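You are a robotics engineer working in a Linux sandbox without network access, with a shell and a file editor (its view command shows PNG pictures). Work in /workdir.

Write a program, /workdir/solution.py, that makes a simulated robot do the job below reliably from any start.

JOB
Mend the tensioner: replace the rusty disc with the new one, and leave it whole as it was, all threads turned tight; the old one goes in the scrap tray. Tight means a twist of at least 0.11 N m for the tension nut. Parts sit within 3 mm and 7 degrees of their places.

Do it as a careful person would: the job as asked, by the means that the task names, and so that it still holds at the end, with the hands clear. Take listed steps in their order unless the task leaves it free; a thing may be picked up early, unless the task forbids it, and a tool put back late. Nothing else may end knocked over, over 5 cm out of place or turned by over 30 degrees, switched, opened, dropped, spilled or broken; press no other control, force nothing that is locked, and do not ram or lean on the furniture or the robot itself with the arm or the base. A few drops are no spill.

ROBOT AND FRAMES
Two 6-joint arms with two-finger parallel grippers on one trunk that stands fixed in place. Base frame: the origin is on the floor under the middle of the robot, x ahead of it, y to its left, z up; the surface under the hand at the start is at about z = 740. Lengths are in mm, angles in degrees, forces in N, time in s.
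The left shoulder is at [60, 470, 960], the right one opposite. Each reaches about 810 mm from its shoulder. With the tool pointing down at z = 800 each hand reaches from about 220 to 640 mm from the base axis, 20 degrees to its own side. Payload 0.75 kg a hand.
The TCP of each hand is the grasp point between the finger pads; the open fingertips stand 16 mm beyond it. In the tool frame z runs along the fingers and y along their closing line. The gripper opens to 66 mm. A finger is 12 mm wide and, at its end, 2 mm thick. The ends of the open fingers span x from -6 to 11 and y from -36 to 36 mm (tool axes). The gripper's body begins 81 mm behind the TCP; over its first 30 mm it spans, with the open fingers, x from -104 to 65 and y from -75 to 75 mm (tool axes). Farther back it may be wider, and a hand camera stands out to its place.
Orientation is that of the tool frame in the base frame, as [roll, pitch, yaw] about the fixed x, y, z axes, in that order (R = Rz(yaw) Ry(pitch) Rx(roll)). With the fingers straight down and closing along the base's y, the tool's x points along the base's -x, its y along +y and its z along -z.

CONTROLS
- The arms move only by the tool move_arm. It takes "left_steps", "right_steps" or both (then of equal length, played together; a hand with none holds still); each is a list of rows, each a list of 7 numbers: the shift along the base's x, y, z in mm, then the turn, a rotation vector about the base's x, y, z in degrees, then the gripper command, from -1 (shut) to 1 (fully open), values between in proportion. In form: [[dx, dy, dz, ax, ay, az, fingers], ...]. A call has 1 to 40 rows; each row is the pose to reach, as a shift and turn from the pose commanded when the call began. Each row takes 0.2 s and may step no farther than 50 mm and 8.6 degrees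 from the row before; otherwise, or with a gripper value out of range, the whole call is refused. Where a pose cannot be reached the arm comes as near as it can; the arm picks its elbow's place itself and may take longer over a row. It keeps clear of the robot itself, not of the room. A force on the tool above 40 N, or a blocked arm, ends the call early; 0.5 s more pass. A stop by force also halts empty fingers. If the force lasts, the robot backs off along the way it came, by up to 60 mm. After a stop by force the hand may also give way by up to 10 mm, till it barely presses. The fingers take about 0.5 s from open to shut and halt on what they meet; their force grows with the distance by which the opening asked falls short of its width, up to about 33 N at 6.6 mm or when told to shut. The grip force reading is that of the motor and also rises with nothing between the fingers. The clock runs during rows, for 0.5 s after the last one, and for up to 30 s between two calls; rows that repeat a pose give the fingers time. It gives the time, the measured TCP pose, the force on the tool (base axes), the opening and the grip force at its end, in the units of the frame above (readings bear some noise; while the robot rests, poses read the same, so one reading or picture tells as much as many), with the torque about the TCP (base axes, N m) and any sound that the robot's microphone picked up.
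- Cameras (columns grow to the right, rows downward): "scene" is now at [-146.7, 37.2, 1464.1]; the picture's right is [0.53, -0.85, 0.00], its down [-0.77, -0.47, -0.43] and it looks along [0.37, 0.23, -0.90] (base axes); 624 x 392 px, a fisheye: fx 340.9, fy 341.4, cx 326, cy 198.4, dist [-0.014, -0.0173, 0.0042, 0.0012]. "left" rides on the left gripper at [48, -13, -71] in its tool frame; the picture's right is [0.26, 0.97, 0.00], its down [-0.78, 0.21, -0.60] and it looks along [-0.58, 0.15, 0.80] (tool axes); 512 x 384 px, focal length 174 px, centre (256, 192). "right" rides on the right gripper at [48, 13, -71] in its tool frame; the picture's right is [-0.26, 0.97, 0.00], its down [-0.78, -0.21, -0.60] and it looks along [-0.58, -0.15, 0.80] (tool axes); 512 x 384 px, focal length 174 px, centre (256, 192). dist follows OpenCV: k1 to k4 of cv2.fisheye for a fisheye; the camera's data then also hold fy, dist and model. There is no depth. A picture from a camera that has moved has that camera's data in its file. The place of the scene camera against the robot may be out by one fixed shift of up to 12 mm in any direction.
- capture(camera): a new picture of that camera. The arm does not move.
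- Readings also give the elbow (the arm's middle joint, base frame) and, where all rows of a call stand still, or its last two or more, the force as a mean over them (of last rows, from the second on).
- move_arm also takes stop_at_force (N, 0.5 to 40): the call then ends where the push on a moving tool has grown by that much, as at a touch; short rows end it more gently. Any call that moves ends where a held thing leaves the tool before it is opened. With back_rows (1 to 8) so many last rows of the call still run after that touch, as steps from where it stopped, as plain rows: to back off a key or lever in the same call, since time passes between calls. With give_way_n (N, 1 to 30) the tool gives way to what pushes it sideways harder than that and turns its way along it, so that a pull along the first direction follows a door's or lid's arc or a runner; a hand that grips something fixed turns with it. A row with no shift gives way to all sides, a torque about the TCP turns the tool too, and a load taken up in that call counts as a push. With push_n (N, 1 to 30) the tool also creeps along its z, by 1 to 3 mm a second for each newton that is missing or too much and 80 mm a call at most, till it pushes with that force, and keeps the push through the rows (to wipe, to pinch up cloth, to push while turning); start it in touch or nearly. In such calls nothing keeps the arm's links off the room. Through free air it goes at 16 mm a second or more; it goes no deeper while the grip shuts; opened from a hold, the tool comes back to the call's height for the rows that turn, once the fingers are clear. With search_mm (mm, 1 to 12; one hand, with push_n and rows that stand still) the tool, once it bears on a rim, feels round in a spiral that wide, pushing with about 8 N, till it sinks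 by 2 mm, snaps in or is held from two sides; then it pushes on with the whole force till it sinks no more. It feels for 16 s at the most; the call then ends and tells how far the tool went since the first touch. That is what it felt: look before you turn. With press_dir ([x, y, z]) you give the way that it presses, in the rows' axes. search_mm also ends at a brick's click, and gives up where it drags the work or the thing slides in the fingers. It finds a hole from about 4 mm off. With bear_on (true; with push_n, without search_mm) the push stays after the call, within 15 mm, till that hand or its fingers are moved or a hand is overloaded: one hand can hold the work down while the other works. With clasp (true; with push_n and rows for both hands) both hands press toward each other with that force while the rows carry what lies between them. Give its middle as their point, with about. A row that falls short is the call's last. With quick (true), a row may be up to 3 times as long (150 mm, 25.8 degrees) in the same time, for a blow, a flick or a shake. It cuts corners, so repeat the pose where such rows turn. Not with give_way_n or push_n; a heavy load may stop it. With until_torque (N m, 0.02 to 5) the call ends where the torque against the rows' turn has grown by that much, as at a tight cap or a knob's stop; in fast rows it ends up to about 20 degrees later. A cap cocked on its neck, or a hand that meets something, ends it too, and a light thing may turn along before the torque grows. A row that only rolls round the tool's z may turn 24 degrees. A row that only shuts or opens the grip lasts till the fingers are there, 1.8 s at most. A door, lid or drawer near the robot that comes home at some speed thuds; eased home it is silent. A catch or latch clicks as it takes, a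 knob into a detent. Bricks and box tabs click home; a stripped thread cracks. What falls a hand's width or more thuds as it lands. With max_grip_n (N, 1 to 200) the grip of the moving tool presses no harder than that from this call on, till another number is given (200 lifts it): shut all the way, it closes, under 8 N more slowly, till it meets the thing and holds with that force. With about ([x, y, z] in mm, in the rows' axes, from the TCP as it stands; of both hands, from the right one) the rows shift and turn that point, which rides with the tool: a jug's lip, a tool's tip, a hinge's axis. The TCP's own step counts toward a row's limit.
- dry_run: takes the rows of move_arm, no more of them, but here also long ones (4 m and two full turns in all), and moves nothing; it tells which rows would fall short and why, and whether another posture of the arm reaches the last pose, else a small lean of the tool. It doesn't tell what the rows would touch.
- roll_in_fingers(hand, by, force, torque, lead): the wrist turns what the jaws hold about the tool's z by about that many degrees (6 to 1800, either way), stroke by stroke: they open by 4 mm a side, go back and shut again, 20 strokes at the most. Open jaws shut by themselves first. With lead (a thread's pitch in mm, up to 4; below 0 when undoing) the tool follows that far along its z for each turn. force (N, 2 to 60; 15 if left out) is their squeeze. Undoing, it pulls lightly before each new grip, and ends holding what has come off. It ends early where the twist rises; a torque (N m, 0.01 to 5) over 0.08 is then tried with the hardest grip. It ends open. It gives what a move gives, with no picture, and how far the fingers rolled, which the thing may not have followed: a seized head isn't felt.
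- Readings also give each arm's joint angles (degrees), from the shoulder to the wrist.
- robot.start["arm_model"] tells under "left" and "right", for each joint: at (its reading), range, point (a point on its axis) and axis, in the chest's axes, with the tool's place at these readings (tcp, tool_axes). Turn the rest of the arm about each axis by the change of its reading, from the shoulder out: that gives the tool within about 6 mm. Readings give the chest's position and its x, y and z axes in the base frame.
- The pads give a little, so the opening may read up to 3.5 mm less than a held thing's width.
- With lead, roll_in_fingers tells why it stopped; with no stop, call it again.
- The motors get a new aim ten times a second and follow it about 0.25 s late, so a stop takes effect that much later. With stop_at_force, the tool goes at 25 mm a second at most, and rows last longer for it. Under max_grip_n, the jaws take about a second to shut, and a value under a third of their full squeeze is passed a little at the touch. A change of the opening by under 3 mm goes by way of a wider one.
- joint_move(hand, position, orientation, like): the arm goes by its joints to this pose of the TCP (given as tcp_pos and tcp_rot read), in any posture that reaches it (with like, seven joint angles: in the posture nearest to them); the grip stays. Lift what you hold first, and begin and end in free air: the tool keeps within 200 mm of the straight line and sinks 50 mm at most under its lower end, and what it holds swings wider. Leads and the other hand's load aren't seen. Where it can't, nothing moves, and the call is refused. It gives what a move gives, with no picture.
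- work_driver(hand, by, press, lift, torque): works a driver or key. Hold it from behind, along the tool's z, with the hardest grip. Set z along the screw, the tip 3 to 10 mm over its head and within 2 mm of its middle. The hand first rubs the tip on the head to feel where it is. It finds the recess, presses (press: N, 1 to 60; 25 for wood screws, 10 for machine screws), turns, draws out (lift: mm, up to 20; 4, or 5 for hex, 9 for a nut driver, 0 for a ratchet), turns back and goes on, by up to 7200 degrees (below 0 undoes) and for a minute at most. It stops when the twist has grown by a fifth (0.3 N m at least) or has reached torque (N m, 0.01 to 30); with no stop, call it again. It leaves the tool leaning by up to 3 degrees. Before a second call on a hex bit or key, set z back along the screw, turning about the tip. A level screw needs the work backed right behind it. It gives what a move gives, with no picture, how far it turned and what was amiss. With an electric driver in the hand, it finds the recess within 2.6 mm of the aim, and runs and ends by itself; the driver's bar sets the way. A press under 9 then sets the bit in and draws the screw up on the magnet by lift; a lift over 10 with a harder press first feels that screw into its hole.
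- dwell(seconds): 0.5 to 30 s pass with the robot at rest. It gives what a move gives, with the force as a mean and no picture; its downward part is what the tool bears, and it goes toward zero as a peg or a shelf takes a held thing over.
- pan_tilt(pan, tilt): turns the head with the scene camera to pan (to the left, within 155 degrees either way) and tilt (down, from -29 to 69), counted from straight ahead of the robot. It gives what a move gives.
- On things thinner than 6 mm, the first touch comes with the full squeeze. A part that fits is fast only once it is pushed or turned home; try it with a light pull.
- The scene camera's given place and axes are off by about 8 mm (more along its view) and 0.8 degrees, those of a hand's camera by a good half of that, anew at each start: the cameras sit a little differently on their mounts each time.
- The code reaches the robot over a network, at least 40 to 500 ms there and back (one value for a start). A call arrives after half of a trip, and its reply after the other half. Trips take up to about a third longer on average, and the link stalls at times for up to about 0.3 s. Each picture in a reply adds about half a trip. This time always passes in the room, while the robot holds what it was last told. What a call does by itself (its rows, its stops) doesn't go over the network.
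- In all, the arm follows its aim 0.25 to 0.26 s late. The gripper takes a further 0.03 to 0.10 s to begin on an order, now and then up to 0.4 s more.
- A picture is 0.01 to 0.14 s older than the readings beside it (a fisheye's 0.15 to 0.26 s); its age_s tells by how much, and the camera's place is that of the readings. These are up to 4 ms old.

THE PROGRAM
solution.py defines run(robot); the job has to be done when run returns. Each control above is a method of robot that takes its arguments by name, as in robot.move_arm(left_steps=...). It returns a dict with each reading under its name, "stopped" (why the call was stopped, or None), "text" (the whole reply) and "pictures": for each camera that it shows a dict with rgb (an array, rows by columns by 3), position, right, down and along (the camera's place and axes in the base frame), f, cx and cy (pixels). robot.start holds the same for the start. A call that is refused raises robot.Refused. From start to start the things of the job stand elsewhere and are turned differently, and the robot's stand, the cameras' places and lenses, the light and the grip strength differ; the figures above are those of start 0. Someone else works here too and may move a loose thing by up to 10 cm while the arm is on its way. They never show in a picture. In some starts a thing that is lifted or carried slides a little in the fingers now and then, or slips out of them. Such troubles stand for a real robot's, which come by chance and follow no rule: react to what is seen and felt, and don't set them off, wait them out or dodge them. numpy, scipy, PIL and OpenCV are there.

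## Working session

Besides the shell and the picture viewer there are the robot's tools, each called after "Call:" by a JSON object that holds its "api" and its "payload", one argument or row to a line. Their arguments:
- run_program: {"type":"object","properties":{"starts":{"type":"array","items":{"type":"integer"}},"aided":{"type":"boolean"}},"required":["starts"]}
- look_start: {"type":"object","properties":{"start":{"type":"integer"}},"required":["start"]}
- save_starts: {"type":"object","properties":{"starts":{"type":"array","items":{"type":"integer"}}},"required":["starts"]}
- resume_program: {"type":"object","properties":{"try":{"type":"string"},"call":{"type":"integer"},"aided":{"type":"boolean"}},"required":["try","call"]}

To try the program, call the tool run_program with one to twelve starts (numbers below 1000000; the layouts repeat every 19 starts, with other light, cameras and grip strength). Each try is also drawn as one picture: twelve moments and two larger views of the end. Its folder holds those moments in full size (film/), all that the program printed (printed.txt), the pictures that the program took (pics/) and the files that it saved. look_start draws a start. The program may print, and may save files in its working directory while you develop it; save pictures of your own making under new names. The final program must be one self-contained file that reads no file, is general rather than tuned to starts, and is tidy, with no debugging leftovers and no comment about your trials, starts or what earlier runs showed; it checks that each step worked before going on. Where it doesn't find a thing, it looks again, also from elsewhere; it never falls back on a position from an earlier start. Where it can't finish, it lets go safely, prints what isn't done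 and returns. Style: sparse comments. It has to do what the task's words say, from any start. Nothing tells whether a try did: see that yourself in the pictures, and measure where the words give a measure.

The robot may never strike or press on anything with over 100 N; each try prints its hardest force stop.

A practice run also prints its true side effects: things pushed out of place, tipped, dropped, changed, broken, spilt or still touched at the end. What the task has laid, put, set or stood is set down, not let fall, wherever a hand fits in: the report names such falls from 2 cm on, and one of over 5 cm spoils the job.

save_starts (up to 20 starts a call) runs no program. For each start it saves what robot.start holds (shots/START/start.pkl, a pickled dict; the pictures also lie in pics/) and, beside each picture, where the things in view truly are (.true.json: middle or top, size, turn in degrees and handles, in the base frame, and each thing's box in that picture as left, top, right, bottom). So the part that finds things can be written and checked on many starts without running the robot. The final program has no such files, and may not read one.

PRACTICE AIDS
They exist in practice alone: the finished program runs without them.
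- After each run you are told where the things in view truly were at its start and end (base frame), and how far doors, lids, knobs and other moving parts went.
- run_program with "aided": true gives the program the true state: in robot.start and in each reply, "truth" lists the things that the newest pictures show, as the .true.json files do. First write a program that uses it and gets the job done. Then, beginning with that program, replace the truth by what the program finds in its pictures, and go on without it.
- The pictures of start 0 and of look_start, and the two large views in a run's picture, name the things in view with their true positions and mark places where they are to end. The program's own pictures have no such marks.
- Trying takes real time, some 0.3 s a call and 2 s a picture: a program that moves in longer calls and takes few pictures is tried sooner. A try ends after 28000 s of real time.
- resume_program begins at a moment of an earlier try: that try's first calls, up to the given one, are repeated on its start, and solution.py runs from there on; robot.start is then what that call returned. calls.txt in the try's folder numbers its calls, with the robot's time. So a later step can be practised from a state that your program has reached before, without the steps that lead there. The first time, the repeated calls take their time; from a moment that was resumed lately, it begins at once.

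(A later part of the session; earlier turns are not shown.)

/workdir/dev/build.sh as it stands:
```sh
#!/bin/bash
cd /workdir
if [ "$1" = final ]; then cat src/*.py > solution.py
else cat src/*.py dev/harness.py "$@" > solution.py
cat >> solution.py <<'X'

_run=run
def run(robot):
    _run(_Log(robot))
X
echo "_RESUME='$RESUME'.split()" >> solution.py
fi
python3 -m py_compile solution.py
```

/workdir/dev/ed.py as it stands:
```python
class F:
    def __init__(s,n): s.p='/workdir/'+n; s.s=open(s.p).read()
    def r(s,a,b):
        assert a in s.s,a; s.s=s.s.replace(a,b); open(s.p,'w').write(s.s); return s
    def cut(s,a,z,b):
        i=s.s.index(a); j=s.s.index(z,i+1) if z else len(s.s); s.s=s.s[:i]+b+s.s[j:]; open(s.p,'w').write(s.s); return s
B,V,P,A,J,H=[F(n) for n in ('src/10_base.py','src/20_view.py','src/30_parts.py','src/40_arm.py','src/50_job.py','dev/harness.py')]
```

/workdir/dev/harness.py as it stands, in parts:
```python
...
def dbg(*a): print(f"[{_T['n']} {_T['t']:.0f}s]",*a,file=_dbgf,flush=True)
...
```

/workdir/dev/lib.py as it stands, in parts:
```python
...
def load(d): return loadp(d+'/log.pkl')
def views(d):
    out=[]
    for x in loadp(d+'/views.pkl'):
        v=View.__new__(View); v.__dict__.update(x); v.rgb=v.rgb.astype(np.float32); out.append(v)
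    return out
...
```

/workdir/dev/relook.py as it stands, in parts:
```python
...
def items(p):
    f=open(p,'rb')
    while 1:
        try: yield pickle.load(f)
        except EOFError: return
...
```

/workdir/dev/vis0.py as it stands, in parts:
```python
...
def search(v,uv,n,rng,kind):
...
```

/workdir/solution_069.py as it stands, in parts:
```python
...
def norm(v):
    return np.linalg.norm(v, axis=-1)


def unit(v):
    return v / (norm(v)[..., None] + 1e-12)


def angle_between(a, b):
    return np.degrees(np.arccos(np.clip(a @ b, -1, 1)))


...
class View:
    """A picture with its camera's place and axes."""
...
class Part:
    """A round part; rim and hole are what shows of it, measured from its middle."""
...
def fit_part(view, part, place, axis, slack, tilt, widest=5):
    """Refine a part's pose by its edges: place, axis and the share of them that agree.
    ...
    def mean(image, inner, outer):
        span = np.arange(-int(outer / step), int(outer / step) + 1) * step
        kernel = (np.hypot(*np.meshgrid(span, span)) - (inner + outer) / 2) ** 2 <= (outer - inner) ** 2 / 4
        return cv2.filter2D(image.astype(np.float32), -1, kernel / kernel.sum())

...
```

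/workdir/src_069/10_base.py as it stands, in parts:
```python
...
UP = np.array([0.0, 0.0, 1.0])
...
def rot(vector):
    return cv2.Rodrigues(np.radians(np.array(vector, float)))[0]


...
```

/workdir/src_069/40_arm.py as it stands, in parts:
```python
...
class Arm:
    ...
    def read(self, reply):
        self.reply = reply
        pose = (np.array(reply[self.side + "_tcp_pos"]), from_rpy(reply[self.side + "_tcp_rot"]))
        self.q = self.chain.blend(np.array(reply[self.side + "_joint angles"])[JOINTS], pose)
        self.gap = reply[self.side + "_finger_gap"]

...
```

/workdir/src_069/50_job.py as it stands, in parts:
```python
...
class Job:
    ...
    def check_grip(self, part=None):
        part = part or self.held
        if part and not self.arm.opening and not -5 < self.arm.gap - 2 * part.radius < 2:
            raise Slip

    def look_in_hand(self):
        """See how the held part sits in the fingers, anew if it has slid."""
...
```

```bash
cd /workdir && dev/sum.sh 070; grep -E "== .*spring" runs/070_start817/dbg.txt | cut -c1-150 | head -20; sed -n '/^class Part/,/^def odd_spots/p' src/30_parts.py | head -120
```

```text
070_start817: offN9 parkN53 offS62 parkS71 offC80 parkC89 offR98 scrapR107 pickD114 parkD129 pickD136 onD147 slide151 pickC157 onC167 slide177 pickS184 onS194 slide226 pickN232 onN242 start_thread247 tighten252 snug286 snug312 snug338
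070_start820: offN9 parkN67 offS74 parkS82 offC89 parkC102 offR109 scrapR120 parkR120 pickR127 scrapR142 pickD149 onD161 slide171 pickC176 onC185 slide199 pickS204 onS217 slide223 pickN229 onN239 start_thread247 tighten252 snug292 snug318 snug347
[65 140s] == on_post tension spring True err [ 0.7 -0.6  0. ] tilt 0/0 (array([ -1.,   0., 826.]), -89.0, 0) 0.00
[71 149s] == in_hand tension spring [ 0.09  0.19 16.39] off 6.2 err [ 1.6  2.5 -1.7] tilt 7/1 0.51
[73 153s] == in_hand tension spring [ 0.09  0.19 16.39] off 6.2 err [ 1.8  0.9 -3. ] tilt 4/10 0.00
[75 159s] == in_hand tension spring [ 0.09  0.19 16.39] off 6.2 err [-0.7  1.9 -2.4] tilt 4/10 0.00
[80 167s] == see tension spring True err [-0.6  0.2  0.8] tilt 0/0 0.91
[83 174s] == on_post spring cup True err [-0.3 -0.6 -0.2] tilt 0/0 (array([  0.,   0., 814.]), -89.0, 0) 0.00
[89 183s] == in_hand spring cup [ 3.05 -0.21 13.41] off 0.7 err [ 0.7 -1.2  0.6] tilt 0/1 0.75
[91 187s] == in_hand spring cup [ 3.05 -0.21 13.41] off 0.7 err [ 0.5 -0.6  0. ] tilt 1/0 0.00
[91 187s] == see tension spring True err [-0.3 -0.2  1.1] tilt 0/0 0.83
[93 192s] == in_hand spring cup [ 3.05 -0.21 13.41] off 0.7 err [-0.4  0.  -0.1] tilt 1/1 0.00
[98 200s] == see spring cup True err [-0.1 -0.5  0.2] tilt 0/0 0.91
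[160 321s] == see spring cup True err [-0.2 -0.7 -0. ] tilt 0/0 0.93
[164 326s] == see spring cup True err [-0.4 -1.1  0.3] tilt 0/0 0.94
[167 329s] == in_hand spring cup [ 3.67 -0.05 11.8 ] off 0.2 err [-0.8 -0.2  1. ] tilt 0/0 0.91
[169 334s] == in_hand spring cup [ 3.67 -0.05 11.8 ] off 0.2 err [ 0.8 -1.1  1. ] tilt 0/0 0.00
[184 358s] == on_post spring cup True err [-0.2 -0.7 -0.2] tilt 0/0 (array([  0.,   0., 814.]), -89.0, 0) 0.00
[187 364s] == see tension spring True err [ 0.7  0.2 -0.9] tilt 0/0 0.81
[191 368s] == see tension spring True err [ 0.3  0.6 -1.3] tilt 0/0 0.74
[194 372s] == in_hand tension spring [ 1.66  0.03 16.32] off 7.7 err [ 0.5  2.2 -2.7] tilt 8/0 0.69
[196 376s] == in_hand tension spring [ 1.66  0.03 16.32] off 7.7 err [ 1.2  1.5 -2.3] tilt 2/5 0.00
class Part:
    """A round part; rim and hole are what shows of it, measured from its middle."""
    name: str
    radius: float
    height: float
    seat: float  # height of its middle on the post
    hold: tuple  # its middle in the tool frame when gripped
    rim: tuple  # radius, lower and upper end
    hole: tuple  # radius, height
    hues: tuple
    slant: float  # degrees that the hand may lean to put it on
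    place: np.ndarray = None
    axis: np.ndarray = None
    on_post: bool = True
    decoys: list = field(default_factory=list)  # places where a closer look did not find it

    def depth(self, axis):
        """How far it reaches below its middle."""
        return self.height / 2 * abs(axis[2]) + self.radius * norm(axis[:2])


def frame(axis):
    first = unit(np.cross([0.3, 1, 0.01], axis))
    return np.array([first, np.cross(axis, first), axis]).T


def ring(axis, count):
    angle = np.arange(count) * 2 * np.pi / count
    return np.c_[np.cos(angle), np.sin(angle)] @ frame(axis)[:, :2].T


def rim_outline(part, place, axis, eye):
    """Samples of a part's silhouette: two arcs and two straight sides."""
    radius, low, high = part.rim
    sight = eye - place
    near, far = (high, low) if sight @ axis > 0 else (low, high)
    spokes = ring(axis, 48)
    ends = np.where(spokes @ sight > radius, far, near)
    points, tangents = [place + radius * spokes + np.outer(ends, axis)], [np.cross(axis, spokes)]
    level = sight - (sight @ axis) * axis
    count = int((high - low) * norm(level) / norm(sight) / 2)
    if norm(level) > radius and count:
        for sign in (-1, 1):
            spoke = rot(axis * sign * np.degrees(np.arccos(radius / norm(level)))) @ unit(level)
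            points.append(place + radius * spoke + np.outer(np.linspace(low, high, count + 2)[1:-1], axis))
            tangents.append(np.tile(axis, (count, 1)))
    points = np.vstack(points)
    return points, np.vstack(tangents), points - place


def hole_outline(part, place, axis, eye):
    facing = unit(eye - place) @ axis
    spokes = ring(axis, 20)
    return place + np.sign(facing) * part.hole[1] * axis + part.hole[0] * spokes, np.cross(axis, spokes), spokes


def rim_edge(inner, step, outer):
    """Against the board the hue tells, whatever the shadows; elsewhere how sharp a change is."""
    blue = blueness(outer) > 0.13
    hue = (step[..., 2] * outer[..., 0] - step[..., 0] * outer[..., 2]) / (outer[..., 0] + outer[..., 2] + 10) ** 2
    towards = (step * unit(outer - inner)).sum(-1) / (outer.max(-1) + 10)
    sharp = norm(step - 0.12 * (outer - inner)) / (outer.max(-1) + 10)
    light = outer[..., 0] > 70
    red = is_red(outer) & ~is_red(inner)
    return np.where(blue, 600 * hue, np.where(red, 150 * towards, 110 * sharp)), blue | light | red


def hole_edge(inner, step, outer):
    rise = 200 * step / (inner + outer + 30).max(-1, keepdims=True)
    return np.maximum(rise.max(-1), -0.7 * rise.min(-1)), True


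def finger_points(gap, heights):
    return np.array([(x, side * (gap / 2 + y), TIP - h) for side in (-1, 1) for h in heights
                     for x in (-0.6 - 0.361 * h, 8.3 + 0.195 * h) for y in (0, 2 + 0.45 * h)])


def fit_part(view, part, place, axis, slack, tilt, widest=5):
    """Refine a part's pose by its edges: place, axis and the share of them that agree.

    slack is a matrix of how far it may have shifted (mm), tilt how far it may lean (degrees),
    widest how far off its edges are sought (pixels).
    """
    axes, eye, x = frame(axis), view.pose[0], np.zeros(5)
    information = np.diag([0, 0, 0, tilt ** -2.0, tilt ** -2.0])
    information[:3, :3] = np.linalg.inv(slack @ slack.T)

    def turn(x):
        return rot(axes[:, :2] @ x[3:])

    def misfit(x):
        return view.misfit(place + x[:3] + local @ turn(x).T, pixels, normals)[found]

    for reach in [reach for reach in (14, 8, 5, 3, 2, 1.5) if reach <= widest]:
        matches = []
        for shape, strength in ((rim_outline, rim_edge), (hole_outline, hole_edge)):
            outline = shape(part, place + x[:3], turn(x) @ axis, eye)
            matches.append(((outline[0] - place - x[:3]) @ turn(x), *view.edges(outline, reach, strength)))
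        local, pixels, normals, found = (np.concatenate(each) for each in zip(*matches))
        visible = ~view.hidden(pixels)
        found &= visible
        x, _ = robust_fit(misfit, x, 0, information, reach / 4, 0.3 + reach / 4, 3)
    return place + x[:3], turn(x) @ axis, (np.abs(misfit(x)) < 0.6).sum() / max(visible.sum(), 45)


def floor(spot, tray=None):
    """Height of the table, the board or the tray's floor under a spot."""
    spot = np.asarray(spot)[..., :2]
    height = np.where(((spot > BOARD_LO[:2]) & (spot < BOARD_HI[:2])).all(-1), BOARD, TABLE)
    if tray is None:
        return height
    local = (spot - tray[:2]) @ rot(tray[2] * UP)[:2, :2]
    return np.where((np.abs(local) < TRAY_BOX[1][:2]).all(-1), TRAY_FLOOR, height)


def is_red(colour):
    red, green, blue = np.moveaxis(colour, -1, 0)
    return (red > 60) & (red > 1.7 * green) & (blue > 0.8 * green - 3)
```

```bash
cd /workdir && sed -n 28,58p dev/harness.py | cut -c1-260; cat dev/ov.py | head -20 | cut -c1-200; sed -n '/    def pick/,/    def set_down/p' src/50_job.py; sed -n '/^def unmoved/,/^$/p' src/20_view.py; ls runs/*/views.pkl | wc -l; nproc
```

```text
            return o
        return f
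_dbgf=open('dbg.txt','w')
def dbg(*a): print(f"[{_T['n']} {_T['t']:.0f}s]",*a,file=_dbgf,flush=True)
def tr(n):
    t=_T['truth'].get(n); b=_T['truth'].get('service board')
    return None if not t or not b else (np.array(t['centre'])-[b['centre'][0]+30,b['centre'][1],0],t.get('yaw'),t.get('tilt'))
_vf=open('views.pkl','wb')
_mt=Arm.match
def _mt2(s,*a):
    r=_mt(s,*a); _T['ag']=f'{r[0]}/{r[1]}'; return r
Arm.match=_mt2
_look=Arm.look
def _look2(self):
    e0=self.where(np.zeros(3)); v=_look(self)
    if v is not None:
        v.n=_T['n']; _pk.dump(dict(v.__dict__,rgb=v.rgb.astype(np.uint8),side=self.side,mount=self.mount,held=(lambda j:j and j.held and (j.held.name,j.held_point,j.held_axis))(_T.get('job')),block=self.error[9:].copy(),truth={k:tr(k) for k in ('disc','rusty d
    dbg('look',self.side,_T.get('ag'),'tcp',self.where(np.zeros(3)),'shift',self.where(np.zeros(3))-e0,'tilt',np.degrees(self.pose()[1][:2,2]),'gap',self.gap,'block',self.error[9:],tr('tensioner block'))
    return v
Arm.look=_look2
_follow=Arm.follow
def _follow2(self,path,*a,**k):
    q0=self.q.copy(); r=_follow(self,path,*a,**k)
    dbg('   mv',self.side[0],len(path),'tcp',self.pose()[0].round(1),'err',(self.pose()[0]-self.pose(np.array(path[-1]))[0]).round(1),'dq',path[-1]-q0,'miss',self.q-path[-1],'F',self.reply[self.side+'_force'],'g',self.gap)
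    return r
Arm.follow=_follow2
_N={'new disc':'disc'}
def _err(name,place,axis):
    t=tr(_N.get(name,name))
    return 'no truth' if t is None else f"err {(place-t[0]).round(1)} tilt {angle_between(axis,UP):.0f}/{t[2]}"
def _wrap(n,after=None):
import sys,pickle,numpy as np,cv2,importlib.util
spec=importlib.util.spec_from_file_location('s','/workdir/solution_056.py'); S=importlib.util.module_from_spec(spec); sys.modules['s']=S; spec.loader.exec_module(S)
f=open(sys.argv[1]+'/views.pkl','rb'); want=list(map(int,sys.argv[2:])); ims=[]
while 1:
    try: d=pickle.load(f)
    except EOFError: break
    if d['n'] not in want: continue
    v=S.View.__new__(S.View); v.__dict__.update(d)
    k=1.5; im=cv2.resize(d['rgb'],None,fx=k,fy=k,interpolation=cv2.INTER_CUBIC)
    for pose,box,c in ((v.pose,S.BOARD_BOX,(255,0,0)),(S.seen_from(v.pose,d['block']),S.PLATE_BOX,(0,255,0))):
        for p in v.project(S.box_outline(pose[0],*box)[0],pose):
            if np.abs(p).max()<2000: cv2.circle(im,tuple(((p+.5)*k-.5).round().astype(int).tolist()),1,c,-1)
    cv2.putText(im,str(d['n']),(5,20),0,0.7,(255,255,0),2); ims.append(im)
while len(ims)%2: ims.append(ims[0]*0)
cv2.imwrite('/tmp/m.png',np.vstack([np.hstack(ims[i:i+2]) for i in range(0,len(ims),2)])[...,::-1])
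    def pick(self, part):
        """Lift a loose part, with the wanted arm if that can get at it."""
        gap = 2 * part.radius + 14

        def askew(axes):
            axis = part.axis @ axes
            excess = max(0, self.awry(part, axis) + 3)
            return 40 * abs(axis[1]) + 0.12 * angle_between(axis, self.square) + 0.15 * excess + 4 * (excess > 0)

        options = [(*self.stance(arm, part.place, part.hold, gap, askew, [part]), arm) for arm in self.arms]
        cost, axes, arm = min(options, key=lambda option: option[0] + 7 * (option[2] is not self.wanted))
        if cost > 70:
            raise Trouble(f"the {part.name} lies out of reach")
        self.use(arm)
        arm.fingers(gap)
        planned = part.place, part.axis
        self.travel(part.place + 32 * UP, axes, part.hold)
        if not self.see(arm.look(), part):
            part.decoys.append(part.place)
            part.place = None
            self.rise(880)
            return self.notice(arm.look())
        if norm(part.place - planned[0]) > 8 or angle_between(part.axis, planned[1]) > 10:
            return
        for _ in range(3):
            tips = part.place + (finger_points(2 * part.radius + 6, [0]) - part.hold) @ axes.T
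            ground = np.maximum(floor(tips, self.tray), part.place[2] - part.depth(part.axis))
            target = part.place + max(0, 1 + (ground - tips[:, 2]).max()) * UP
            if norm(target - arm.where(part.hold)) < 1.6:
                break
            arm.settle(target, axes, part.hold, 0.8, 1.0)
            if not self.see(arm.look(), part):
                raise Slip
        part.decoys.clear()
        self.grip(part)
        arm.move(target + 25 * UP, axes, part.hold, 6, False)
        self.check_grip()
        self.look_in_hand()

    def set_down(self, spot, ground, axes):
def unmoved(before, after, pixel, half):
    """Whether two pictures show the same pattern at the same place round a pixel."""
    old, new = (cv2.getRectSubPix(np.log(view.rgb.mean(-1) + 25), (2 * size + 1,) * 2, tuple(pixel.round()))
                for view, size in ((before, half), (after, half + 6)))
    old, new = (patch - cv2.GaussianBlur(patch, (0, 0), 3) for patch in (old, new))
    _, likeness, _, peak = cv2.minMaxLoc(cv2.matchTemplate(new, old, cv2.TM_CCOEFF_NORMED))
    return likeness > 0.35 and norm(np.subtract(peak, 6)) < 1.2

144
2
```

```bash
cd /workdir && cat > dev/holds.py <<'E'
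import pickle,glob,numpy as np
out=[]
for f in sorted(glob.glob('/workdir/runs/*/views.pkl')):
    if int(f.split('/')[-2][:3])<25: continue
    h=open(f,'rb'); vs=[]
    while 1:
        try: vs.append(pickle.load(h))
        except Exception: break
    for a,b,c in zip(vs,vs[1:],vs[2:]):
        if not a.get('held') and b.get('held') and c.get('held') and b['tool'][0][2]<830 and np.linalg.norm(c['tool'][0][:2]-c['block'][:2])<20 and c['truth'].get('tensioner block'):
            out.append((f.split('/')[-2],b,c))
pickle.dump(out,open('/workdir/dev/holds.pkl','wb')); print(len(out))
E
python3 dev/holds.py; cat > dev/thold.py <<'E'
import sys,pickle,numpy as np,importlib.util,collections
spec=importlib.util.spec_from_file_location('s','/workdir/solution_069.py'); S=importlib.util.module_from_spec(spec); sys.modules['s']=S; spec.loader.exec_module(S)
from s import *
np.set_printoptions(precision=2,suppress=True,linewidth=200)
disc = (17, 10, 803, np.array([3, 0, 12.8]), (17.2, -1.8, 4.4), (3.3, 5.6))
P={p.name:p for p in [Part("new disc", *disc, ("grey",), 22),Part("spring cup", 13, 11, 813.8, np.array([3, 0, 13.3]), (13, -4, 6.8), (3.2, 4.5),("green",), 15),
 Part("tension spring", 8.5, 18, 826, np.array([3.2, 0, 14.3]), (8.1, -7, 8.9), (6.9, 9.1),("grey", "blue"), 12),Part("tension nut", 16, 16, 843, np.array([0.7, 0, 7.5]), (15.8, -1, 8.1), (3.2, 9.1),("grey",), 7)]}
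def view(d):
    v=View.__new__(View); v.__dict__.update(d); v.rgb=d['rgb'].astype(np.float32); return v
V={'prior':None,'now':([2,.4,2],4),'t1.5':([2,.4,2],1.5),'mid':([1,.4,1],2),'tight':([1,.4,.6],1),'vtight':([.7,.3,.3],.5)}
res=collections.defaultdict(list)
if __name__=='__main__':
  for run,b,c in pickle.load(open('/workdir/dev/holds.pkl','rb')):
    name,hp,ha=b['held']; tn={'new disc':'disc'}.get(name,name)
    if name not in P or not b['truth'][tn] or b['truth'][tn][2]>1: continue
    part=P[name]; v=view(b); place,axes=b['tool']; pl2,ax2=c['tool']
    true=(c['truth'][tn][0]-c['truth']['tensioner block'][0]*[1,1,0]+np.r_[c['block'][:2],0]-pl2)@ax2
    if norm(true-hp)>12: continue
    for k,o in V.items():
        p,a,sh=hp,ha,0
        if o:
            m,a,sh=fit_part(v,part,place+axes@hp,axes@ha,axes*o[0],o[1]); p,a=(m-place)@axes,unit(a@axes*[1,.3,1])
        res[name,k].append((run,np.r_[p-a*part.height/2-(true-ha*part.height/2),angle_between(a,ha),sh]))
  for (name,k),r in sorted(res.items(),key=lambda i:i[0][0]):
    e=np.array([x[1] for x in r]); print(f'{name:15}{k:7}',len(e),'mean',e.mean(0),'sd',e.std(0),'x range',e[:,0].min().round(1),e[:,0].max().round(1),'share5%',np.percentile(e[:,4],5).round(2))
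  pickle.dump(dict(res),open('/tmp/res.pkl','wb'))
E
time python3 dev/thold.py
```

```text
429
new disc       prior   96 mean [-0.19  0.24 -0.86  0.    0.  ] sd [0.62 0.76 0.61 0.   0.  ] x range -1.8 1.6 share5% 0.0
new disc       now     96 mean [-0.04  0.22 -0.96  0.59  0.87] sd [0.67 0.7  0.57 0.59 0.09] x range -1.8 1.7 share5% 0.68
new disc       t1.5    96 mean [-0.03  0.22 -0.97  0.45  0.87] sd [0.67 0.7  0.57 0.55 0.09] x range -1.8 1.8 share5% 0.68
new disc       mid     96 mean [-0.08  0.21 -0.9   0.52  0.87] sd [0.64 0.69 0.52 0.58 0.09] x range -1.7 1.7 share5% 0.72
new disc       tight   96 mean [-0.08  0.21 -0.89  0.41  0.87] sd [0.65 0.69 0.54 0.56 0.08] x range -1.7 1.7 share5% 0.74
new disc       vtight  96 mean [-0.09  0.22 -0.88  0.3   0.86] sd [0.64 0.69 0.58 0.54 0.1 ] x range -1.6 1.7 share5% 0.66
spring cup     prior   102 mean [ 0.24  0.06 -0.39  0.    0.  ] sd [0.5  0.6  0.65 0.   0.  ] x range -1.0 1.6 share5% 0.0
spring cup     now     102 mean [ 0.65  0.1  -1.01  1.11  0.9 ] sd [0.5  0.57 0.73 0.94 0.07] x range -0.5 1.8 share5% 0.8
spring cup     t1.5    102 mean [ 0.61  0.1  -1.    0.47  0.89] sd [0.48 0.56 0.86 0.37 0.07] x range -0.5 1.8 share5% 0.78
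spring cup     mid     102 mean [ 0.55  0.1  -0.88  0.65  0.9 ] sd [0.46 0.54 0.8  0.52 0.07] x range -0.5 1.6 share5% 0.79
spring cup     tight   102 mean [ 0.46  0.1  -0.72  0.29  0.89] sd [0.45 0.53 0.73 0.21 0.07] x range -0.6 1.6 share5% 0.76
spring cup     vtight  102 mean [ 0.35  0.09 -0.52  0.13  0.87] sd [0.45 0.52 0.66 0.11 0.08] x range -0.7 1.5 share5% 0.74
tension nut    prior   72 mean [ 0.36  0.13 -0.87  0.    0.  ] sd [0.61 0.64 0.63 0.   0.  ] x range -1.1 1.7 share5% 0.0
tension nut    now     72 mean [ 0.43  0.14 -1.    0.36  0.93] sd [0.58 0.6  0.55 0.21 0.05] x range -0.9 1.8 share5% 0.83
tension nut    t1.5    72 mean [ 0.43  0.14 -1.    0.24  0.93] sd [0.58 0.59 0.54 0.14 0.05] x range -0.8 1.8 share5% 0.85
tension nut    mid     72 mean [ 0.41  0.15 -0.97  0.29  0.92] sd [0.58 0.59 0.55 0.17 0.05] x range -0.8 1.8 share5% 0.84
tension nut    tight   72 mean [ 0.39  0.15 -0.94  0.19  0.92] sd [0.58 0.59 0.56 0.11 0.05] x range -0.8 1.7 share5% 0.84
tension nut    vtight  72 mean [ 0.36  0.15 -0.9   0.12  0.92] sd [0.58 0.59 0.59 0.08 0.05] x range -0.8 1.7 share5% 0.84
tension spring prior   101 mean [-0.06  0.03 -0.65  0.    0.  ] sd [1.28 0.73 0.93 0.   0.  ] x range -7.7 1.7 share5% 0.0
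tension spring now     101 mean [ 0.21  0.09 -1.46  1.15  0.67] sd [1.76 0.71 1.14 1.7  0.1 ] x range -10.4 2.1 share5% 0.53
tension spring t1.5    101 mean [ 0.36  0.09 -1.52  0.51  0.66] sd [1.51 0.71 1.12 0.43 0.11] x range -9.1 2.0 share5% 0.49
tension spring mid     101 mean [ 0.18  0.1  -1.2   0.74  0.66] sd [1.38 0.71 0.94 0.81 0.11] x range -8.3 1.7 share5% 0.49
tension spring tight   101 mean [ 0.12  0.09 -0.99  0.35  0.64] sd [1.21 0.68 0.9  0.25 0.12] x range -7.5 1.4 share5% 0.42
tension spring vtight  101 mean [-0.02  0.06 -0.77  0.18  0.6 ] sd [1.16 0.68 0.93 0.16 0.14] x range -7.3 1.4 share5% 0.36
real	0m11.773s
user	0m11.491s
sys	0m0.291s
```

```bash
cd /workdir && python3 - <<'E'
import pickle,numpy as np
np.set_printoptions(precision=2,suppress=True,linewidth=200)
r=pickle.load(open('/tmp/res.pkl','rb')); n='tension spring'
for p,a,t in zip(r[n,'prior'],r[n,'now'],r[n,'tight']):
    if abs(a[1][0]-p[1][0])>1.2 or a[1][3]>3 or a[1][4]-t[1][4]>0.12 or abs(p[1][0])>2: print(p[0],p[1][[0,2]],a[1][[0,2,3,4]],t[1][[0,2,3,4]])
E
echo; python3 - <<'E'
import glob,re,collections
c=collections.defaultdict(collections.Counter)
for f in sorted(glob.glob('/workdir/runs/*/dbg.txt')):
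    if int(f.split('/')[-2][:3]) not in (30,39,43,45,58,68,70): continue
    cur=None
    for l in open(f):
        if '>>' in l:
            if cur and ('slide' in l or 'thread' in l): continue
            if cur: c[cur][k]+=1; k>3 and print(f.split('/')[-2],cur,k)
            cur=l.split('put_on')[1].strip() if 'put_on' in l else None; k=0
        elif cur and 'in_hand' in l: k+=1
for n,v in c.items(): print(n,sorted(v.items()))
E
```

```text
026_start102 [-0.4   0.56] [ 0.9  -1.39  0.41  0.53] [-0.18  0.01  0.07  0.44]
026_start105 [-2.38 -0.61] [-0.72 -1.85  0.85  0.71] [-1.04 -1.05  0.79  0.62]
026_start107 [-0.39 -0.27] [ 0.92 -1.86  0.88  0.58] [ 0.37 -0.85  0.69  0.53]
027_start130 [-0.21  0.21] [ 1.16 -1.6   0.5   0.71] [ 0.31 -0.37  0.2   0.69]
028_start117 [-0.45 -0.26] [-0.35 -1.4   1.6   0.71] [-0.5  -0.57  0.3   0.58]
030_start5007 [-1.49  0.77] [-3.05  1.16  6.64  0.51] [-0.7   0.41  0.07  0.31]
030_start77777 [-1.71  0.24] [-3.08  0.96  5.88  0.82] [-0.95  0.01  0.24  0.56]
039_start431 [-0.15 -0.4 ] [-2.34  0.97  5.15  0.67] [ 0.1  -0.65  0.2   0.82]
039_start453 [-0.69  0.28] [ 0.51 -1.57  0.28  0.69] [-0.19 -0.51  0.08  0.42]
040_start315 [-1.94  2.23] [-3.2   2.76  6.29  0.71] [-1.02  1.93  0.54  0.46]
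042_start304 [-6.35 -0.21] [-8.8   0.49  8.48  0.53] [-6.62  0.03  0.7   0.42]
042_start304 [-7.73  1.15] [-10.39   2.72   7.75   0.67] [-7.46  1.31  0.37  0.42]
043_start574 [-0.67 -0.51] [-1.05 -0.1   1.31  0.64] [-0.73 -0.36  0.55  0.51]
043_start584 [-1.59  0.9 ] [ 0.49 -1.62  0.92  0.8 ] [-0.5   0.1   0.72  0.56]
043_start587 [-0.41  0.27] [-2.65  1.39  5.42  0.71] [-0.07 -0.22  0.11  0.87]
055_start612 [ 0.02 -0.53] [ 1.25 -2.14  0.81  0.64] [ 0.6  -0.98  0.68  0.64]
055_start614 [-0.3  -0.76] [ 0.82 -1.93  1.41  0.71] [ 0.35 -1.16  0.8   0.56]
058_start714 [-0.1  -0.05] [ 1.3  -1.42  0.6   0.69] [ 0.67 -0.46  0.42  0.6 ]
068_start725 [-1.35 -0.11] [-0.11 -2.    0.75  0.69] [-0.63 -0.67  0.07  0.56]
070_start817 [-1.57  1.08] [-3.64  2.06  7.38  0.67] [-0.86  0.87  0.05  0.49]

070_start817 tension spring 4
new disc [(1, 57), (2, 7)]
spring cup [(1, 58), (2, 3), (3, 1)]
tension spring [(1, 60), (2, 2), (3, 1), (4, 1)]
tension nut [(1, 57), (2, 4), (3, 1)]
```

```bash
cd /workdir && cat > dev/thold2.py <<'E'
from thold import *
def full(v,part,hp,ha,first,bonus,enough=0.55):
    place,axes=v.tool; expected=place+axes@(hp*[1,0,1]); fits=[]
    if first:
        fits.append(fit_part(v,part,expected,axes@ha,axes*first[0],first[1]))
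    for shift,turn in ((0, 0), (4, 0), (0, 20), (0, -20), (4, 20), (4, -20), (8, 0), (2, 45), (2, -45)):
        if fits and fits[0][2]>enough: break
        fits.append(fit_part(v,part,expected+shift*axes[:,2],axes@rot([0,turn,0])@ha,axes*[2,.4,2],4))
    m,a,sh=max(fits,key=lambda f:f[2]+bonus*(f is fits[0]))
    return ((m-place)@axes,unit(a@axes*[1,.3,1]),sh) if sh>0.35 else (hp,ha,sh)
V={'now':(None,.15),'a':(([.7,.4,.7],1.4),.15),'b':(([.7,.4,.7],1.4),.3),'c':(([1,.4,1],1),.15),'d':(([1,.4,1],1),.3),'e':(([2,.4,2],1),.15),'f':(([2,.4,2],1),.3)}
for run,b,c in pickle.load(open('/workdir/dev/holds.pkl','rb')):
    name,hp,ha=b['held']; tn={'new disc':'disc'}.get(name,name)
    if name not in P or not b['truth'][tn] or run[:3]=='042': continue
    part=P[name]; v=view(b); pl2,ax2=c['tool']
    true=(c['truth'][tn][0]-c['truth']['tensioner block'][0]*[1,1,0]+np.r_[c['block'][:2],0]-pl2)@ax2
    odd=b['truth'][tn][2]>2 or norm(true-hp)>3
    if odd: print(run,name,'tilt',b['truth'][tn][2],'prior tilt',round(angle_between(b['tool'][1]@ha,UP)),(hp-true).round(1),end=' ')
    for k,o in V.items():
        if name!='tension spring' and k not in('now','d'): continue
        p,a,sh=full(v,part,hp,ha,*o)
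        if odd:
            if k in('now','d'): print(k,(p-true).round(1),round(angle_between(b['tool'][1]@a,UP)),round(sh,2),end=' ')
        else: res[name,k].append((run,np.r_[p-a*part.height/2-(true-ha*part.height/2),angle_between(a,ha),sh]))
    if odd: print()
for (name,k),r in sorted(res.items(),key=lambda i:i[0][0]):
    e=np.array([x[1] for x in r]); print(f'{name:15}{k:4}',len(e),'mean',e.mean(0),'sd',e.std(0),'x',e[:,0].min().round(1),e[:,0].max().round(1),'tilt>3:',(e[:,3]>3).sum(),'low share',(e[:,4]<=.35).sum())
E
cd dev && python3 thold2.py > /tmp/o.txt; grep -c prior /tmp/o.txt; grep prior /tmp/o.txt | head -22; grep -v prior /tmp/o.txt
```

```text
30
025_start17 tension nut tilt 3 prior tilt 0 [ 0.8  0.8 -0.7] now [ 0.8  0.9 -1.2] 1 0.92 d [ 0.7  1.  -1.1] 1 0.94 
025_start8 tension spring tilt 3 prior tilt 0 [ 0.6 -0.  -2. ] now [ 0.5  0.1 -2.1] 4 0.53 d [ 0.6 -0.  -2.2] 3 0.47 
026_start102 new disc tilt 19 prior tilt 18 [-1.8 -0.4  0. ] now [-0.6 -0.4 -1.1] 17 0.67 d [-1.2 -0.2 -0.4] 18 0.7 
026_start107 tension nut tilt 3 prior tilt 0 [ 1.1 -0.3 -0.9] now [ 1.1 -0.3 -1.5] 0 0.96 d [ 1.  -0.4 -1.4] 0 0.96 
026_start110 new disc tilt 27 prior tilt 30 [0.4 0.3 0.4] now [ 0.1  0.5 -0.6] 27 0.96 d [ 0.2  0.4 -0.5] 29 0.77 
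027_start116 new disc tilt 21 prior tilt 20 [-1.1  0.1 -0.1] now [-0.9 -0.2 -0.1] 21 0.77 d [-1.  -0.2  0.1] 21 0.77 
027_start129 new disc tilt 29 prior tilt 29 [ 0.4 -0.6 -0.2] now [ 0.8 -0.4 -0.9] 30 0.93 d [ 0.6 -0.4 -0.5] 29 0.87 
028_start102 new disc tilt 19 prior tilt 19 [-0.6 -0.4 -0.2] now [ 0.1 -0.3 -0.8] 18 0.72 d [-0.2 -0.2 -0.4] 18 0.85 
028_start102 tension nut tilt 3 prior tilt 0 [-0.  -0.6  0.1] now [ 0.3 -0.5 -1. ] 1 0.92 d [ 0.1 -0.7 -0.7] 0 0.9 
028_start115 tension spring tilt 180 prior tilt 0 [-0.6  0.1 -0.3] now [ 0.   0.2 -1.8] 0 0.56 d [-0.3  0.1 -1. ] 0 0.56 
030_start215 tension nut tilt 3 prior tilt 0 [ 1.1 -0.5 -0.4] now [ 1.2 -0.4 -0.9] 1 0.89 d [ 1.1 -0.3 -0.7] 0 0.94 
039_start412 tension spring tilt 0 prior tilt 0 [ 0.8  1.4 -2.6] now [ 0.9  1.5 -2.7] 1 0.71 d [ 1.   1.4 -2.8] 0 0.73 
039_start414 new disc tilt 30 prior tilt 29 [ 0.   0.1 -0.5] now [ 0.2  0.2 -0.5] 30 0.94 d [ 0.1  0.3 -0.5] 29 0.94 
039_start414 tension nut tilt 4 prior tilt 0 [ 1.2 -0.8  0.5] now [ 1.  -0.7 -0.3] 1 0.87 d [ 0.8 -0.9 -0.1] 0 0.81 
039_start449 spring cup tilt 3 prior tilt 0 [0.2 0.  1. ] now [ 0.5  0.2 -0.7] 1 0.94 d [ 0.4  0.1 -0.4] 0 0.96 
041_start306 new disc tilt 20 prior tilt 19 [-0.8  0.9 -0.8] now [-0.6  0.5 -1.1] 20 0.67 d [-0.7  0.4 -0.8] 20 0.67 
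041_start306 tension spring tilt 0 prior tilt 0 [ 1.  1. -3.] now [ 1.2  1.  -3.5] 2 0.62 d [ 1.2  0.9 -3.5] 1 0.62 
043_start572 new disc tilt 18 prior tilt 18 [-1.8 -0.1  0.2] now [-1.3 -0.3 -0.4] 18 0.78 d [-1.5 -0.4  0. ] 18 0.87 
043_start572 tension nut tilt 3 prior tilt 0 [ 0.1  0.4 -0.1] now [ 0.1  0.3 -0.3] 1 0.87 d [ 0.1  0.1 -0.3] 0 0.91 
043_start577 new disc tilt 1 prior tilt 0 [-0.6  1.2 -4.1] now [ 0.3  1.2 -1.7] 1 0.93 d [ 0.3  1.3 -1.8] 1 0.95 
043_start585 new disc tilt 30 prior tilt 28 [ 0.2 -1.3 -0.9] now [ 0.5 -1.  -1.4] 30 0.91 d [ 0.3 -0.9 -1.1] 29 0.91 
055_start610 new disc tilt 18 prior tilt 19 [-0.3  0.6 -0.5] now [ 0.6  0.8 -1.4] 17 0.58 d [-0.7  0.5  0. ] 18 0.9 
new disc       now  94 mean [-0.03  0.21 -0.96  0.59  0.87] sd [0.65 0.7  0.56 0.61 0.09] x -1.4 1.7 tilt>3: 2 low share 0
new disc       d    94 mean [-0.07  0.21 -0.9   0.38  0.87] sd [0.63 0.68 0.51 0.55 0.09] x -1.4 1.7 tilt>3: 2 low share 0
spring cup     now  102 mean [ 0.66  0.11 -0.99  1.07  0.9 ] sd [0.5  0.6  0.7  0.85 0.06] x -0.5 1.8 tilt>3: 6 low share 0
spring cup     d    102 mean [ 0.54  0.11 -0.82  0.29  0.89] sd [0.46 0.56 0.67 0.2  0.07] x -0.5 1.7 tilt>3: 0 low share 0
tension nut    now  95 mean [ 0.44  0.18 -0.96  0.4   0.92] sd [0.63 0.6  0.55 0.21 0.05] x -0.9 2.0 tilt>3: 0 low share 0
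tension nut    d    95 mean [ 0.4   0.2  -0.91  0.2   0.92] sd [0.63 0.58 0.54 0.11 0.05] x -1.1 1.9 tilt>3: 0 low share 0
tension spring now  100 mean [ 0.4   0.02 -1.49  1.01  0.68] sd [1.07 0.56 1.   1.39 0.1 ] x -3.6 2.1 tilt>3: 6 low share 0
tension spring a    100 mean [ 0.28  0.02 -1.    0.91  0.66] sd [0.8  0.51 0.89 2.18 0.1 ] x -3.2 1.6 tilt>3: 4 low share 0
tension spring b    100 mean [ 0.26  0.03 -1.    0.51  0.65] sd [0.71 0.51 0.82 0.39 0.11] x -1.6 1.6 tilt>3: 0 low share 1
tension spring c    100 mean [ 0.39  0.02 -1.18  0.71  0.66] sd [0.7  0.51 0.95 2.24 0.11] x -3.2 1.6 tilt>3: 3 low share 0
tension spring d    100 mean [ 0.39  0.03 -1.24  0.35  0.66] sd [0.64 0.51 0.77 0.29 0.11] x -1.1 1.6 tilt>3: 0 low share 0
tension spring e    100 mean [ 0.59  0.02 -1.6   0.5   0.67] sd [0.68 0.54 0.83 1.54 0.1 ] x -1.7 1.9 tilt>3: 1 low share 0
tension spring f    100 mean [ 0.55  0.02 -1.58  0.35  0.67] sd [0.76 0.54 0.9  0.28 0.1 ] x -2.7 1.9 tilt>3: 0 low share 0
```

```bash
cd /workdir && python3 - <<'E'
exec(open('dev/ed.py').read())
J.r('''    def look_in_hand(self):
        """See how the held part sits in the fingers, anew if it has slid."""
''','''    def look_in_hand(self, just_picked=False):
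        """See how the held part sits in the fingers, anew if it has slid; just picked, it likely sits as it lay."""
''')
J.r('''            fits = []
            for shift, turn in ((0, 0), (4, 0), (0, 20), (0, -20), (4, 20), (4, -20), (8, 0), (2, 45), (2, -45)):
''','''            fits, favour = [], 0.15
            if just_picked:
                fits, favour = [fit_part(view, part, expected, axes @ self.held_axis, axes * [1, 0.4, 1], 1)], 0.3
            for shift, turn in ((0, 0), (4, 0), (0, 20), (0, -20), (4, 20), (4, -20), (8, 0), (2, 45), (2, -45)):
                if fits and fits[0][2] > 0.55:
                    break
''')
J.r('''                if fits[0][2] > 0.55:
                    break
            middle, axis, share = max(fits, key=lambda fit: fit[2] + 0.15 * (fit is fits[0]))''','''            middle, axis, share = max(fits, key=lambda fit: fit[2] + favour * (fit is fits[0]))''')
J.r('''        self.check_grip()
        self.look_in_hand()

    def set_down''','''        self.check_grip()
        self.look_in_hand(just_picked=True)

    def set_down''')
E
diff -r src_069 src; grep -n "in_hand" dev/harness.py | cut -c1-220
grep "look" runs/070_start820/dbg.txt | python3 -c "
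import sys,re
last=None
for l in sys.stdin:
    m=re.search(r'^\[(\d+).*block (\[.*?\]) \(array\(\[(.*?)\]\), (\S+),',l)
    if m and m[3]+m[4]!=last: last=m[3]+m[4]; print(m[1],re.sub(' +',' ',m[2]),re.sub(' +','',m[3]),m[4],end=' | ')
"
```

```text
diff -r src_069/50_job.py src/50_job.py
285,286c285,286
<     def look_in_hand(self):
<         """See how the held part sits in the fingers, anew if it has slid."""
---
>     def look_in_hand(self, just_picked=False):
>         """See how the held part sits in the fingers, anew if it has slid; just picked, it likely sits as it lay."""
292c292,294
<             fits = []
---
>             fits, favour = [], 0.15
>             if just_picked:
>                 fits, favour = [fit_part(view, part, expected, axes @ self.held_axis, axes * [1, 0.4, 1], 1)], 0.3
293a296,297
>                 if fits and fits[0][2] > 0.55:
>                     break
296,298c300
<                 if fits[0][2] > 0.55:
<                     break
<             middle, axis, share = max(fits, key=lambda fit: fit[2] + 0.15 * (fit is fits[0]))
---
>             middle, axis, share = max(fits, key=lambda fit: fit[2] + favour * (fit is fits[0]))
349c351
<         self.look_in_hand()
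---
>         self.look_in_hand(just_picked=True)
75:_wrap('look_in_hand',lambda s,r,*a: dbg('== in_hand',s.held.name,s.held_point,'off %.1f'%angle_between(s.held_axis,s.square),_err(s.held.name,s.arm.where(s.held_point),s.arm.pose()[1]@s.held_axis),'%.2f'%_T.pop('share
7 [-0.42 -1.14 -0.07] 0.,0.,795. -90.0 | 24 [-6.08 9.2 0.25] -6.,10.,795. -90.0 | 53 [-5.94 8.9 0.32] -5.,10.,795. -90.0 | 316 [-6.12 9.98 -1.01] -6.,11.,795. -91.0 | 
```

```bash
cd /workdir && grep -E "^\[(9|1[0-9]|2[0-4]) " runs/070_start820/dbg.txt | cut -c1-150 | grep -v "mv l 1 " | head -14; sed -n 58,72p dev/harness.py | cut -c1-200; sed -n '/    def survey/,/    def face_post/p' src/50_job.py
```

```text
[9 18s] look left 160/47.99999999936296 tcp [-38.69   9.18 934.47] shift [ 1.58 -0.22  0.92] tilt [-0.04  0.1 ] gap 66.1 block [ 0.14 -0.78  0.33] (ar
[9 18s] == tray [   2.41 -137.     89.03] (array([   0., -135.,  759.]), -90.0, 0)
[9 18s] >> pull_off tension nut
[11 24s]    mv l 11 tcp [  0.9  -1.3 884.9] err [ 0.6 -0.2  4.3] dq [-2.79  7.63 -3.88  0.02 -6.6   0.9 ] miss [-0.05  0.03 -0.87  0.05  0.79 -0.12] F
[12 24s] look left 148/43.99999999961186 tcp [  1.14  -1.48 884.75] shift [ 0.23 -0.21 -0.1 ] tilt [ 1.34 -2.3 ] gap 44.2 block [-0.32 -0.55  0.33] (a
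[12 24s] == on_post tension nut True err [-1.2 -0.4  0.4] tilt 1/0 (array([  0.,   0., 843.]), -90.0, 0) 0.73
[12 24s] >> unscrew
[14 28s]    mv l 2 tcp [ -0.3  -1.2 853.5] err [-0.2 -0.3  2.6] dq [ 0.1   1.62  3.52 -0.19 -4.47  0.64] miss [ 0.03 -0.23 -0.06  0.    0.16 -0.03] F 
[16 32s]    mv l 2 tcp [ -1.5  -0.3 850.2] err [-0.5 -0.6 -0.7] dq [ -0.01 -10.81  21.53   0.   -22.42   0.02] miss [ 0.09  0.15 -0.15 -0.02  0.08  0.
[18 36s]    mv l 2 tcp [ -2.6   1.2 850.4] err [-1.7  0.9 -4.5] dq [-0.09 -0.43 -0.11 -0.08  0.44 -0.19] miss [0.06 0.34 0.18 0.09 0.03 0.06] F [10.1,
[19 38s]    mv l 5 tcp [ -7.6  10.  850.3] err [-0.7  0.6 -4.5] dq [-0.06 -2.7   4.21 -0.09 -2.06 -0.06] miss [ 0.02  0.26  0.42  0.01 -0.54 -0.33] F 
[22 44s]    mv l 3 tcp [ -7.7  10.2 879.1] err [-0.2  0.5  2.2] dq [-0.   -1.89 -1.91 -0.01  3.8   0.01] miss [-0.   -0.43  0.37 -0.04 -0.2  -0.09] F 
[23 47s]    mv l 8 tcp [ -6.9   9.9 887.2] err [0.1 0.4 4.9] dq [  0.02  10.02 -20.25  -0.11  21.82   0.33] miss [-0.04 -1.02  0.99  0.02 -0.69 -0.22]
[24 47s] look left 158/44.999999999591836 tcp [ -6.61   9.47 886.8 ] shift [ 0.3  -0.38 -0.41] tilt [ 1.47 -2.18] gap 44.1 block [-6.08  9.2   0.25] (
def _wrap(n,after=None):
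    f=getattr(Job,n)
    def g(s,*a,**k):
        _T['job']=s
        p=[x.name for x in a if isinstance(x,Part)] or (s.held and [s.held.name]) or ''
        if not after: dbg('>>',n,*p)
        try: r=f(s,*a,**k)
        except Slip as e:
            if not hasattr(e,'told'):
                e.told=1; dbg('## SLIP in',n,*p,_tb.extract_tb(e.__traceback__)[-1].name,'gap',s.arm.gap,[tr(_N.get(x,x)) for x in p])
            raise
        if after: after(s,r,*a)
        return r
    setattr(Job,n,g)
for _n in 'locate pick set_down park scrap pull_off put_on slide_down unscrew start_thread tighten snug finish'.split(): _wrap(_n)
    def survey(self):
        for arm in self.arms:
            self.withdraw(arm)
        for pan, tilt in ((0, 55), (12, 50), (-12, 45), (0, 62), (0, 38)):
            self.robot.pan_tilt(pan=pan, tilt=tilt)
            self.robot.dwell(seconds=0.5)
            kit = find_kit(View(self.robot.capture(camera="scene")["pictures"]["scene"]))
            if kit:
                break
        else:
            raise Trouble("the tensioner is not to be seen")
        for arm in self.arms:
            arm.kit = kit
        while (nearer := min(self.arms, key=lambda arm: arm.distance((0, 0)))) is not self.worker:
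            self.worker = nearer
            self.use(nearer)
        self.face_post()
        for view in self.lookouts():
            self.notice(view)
            if self.tray is not None and self.disc.place is not None:
                return
        raise Trouble("the scrap tray or the new disc is not to be seen")

    def face_post(self):
```

```bash
cd /workdir && dev/build.sh
```

```text
(no output)
```

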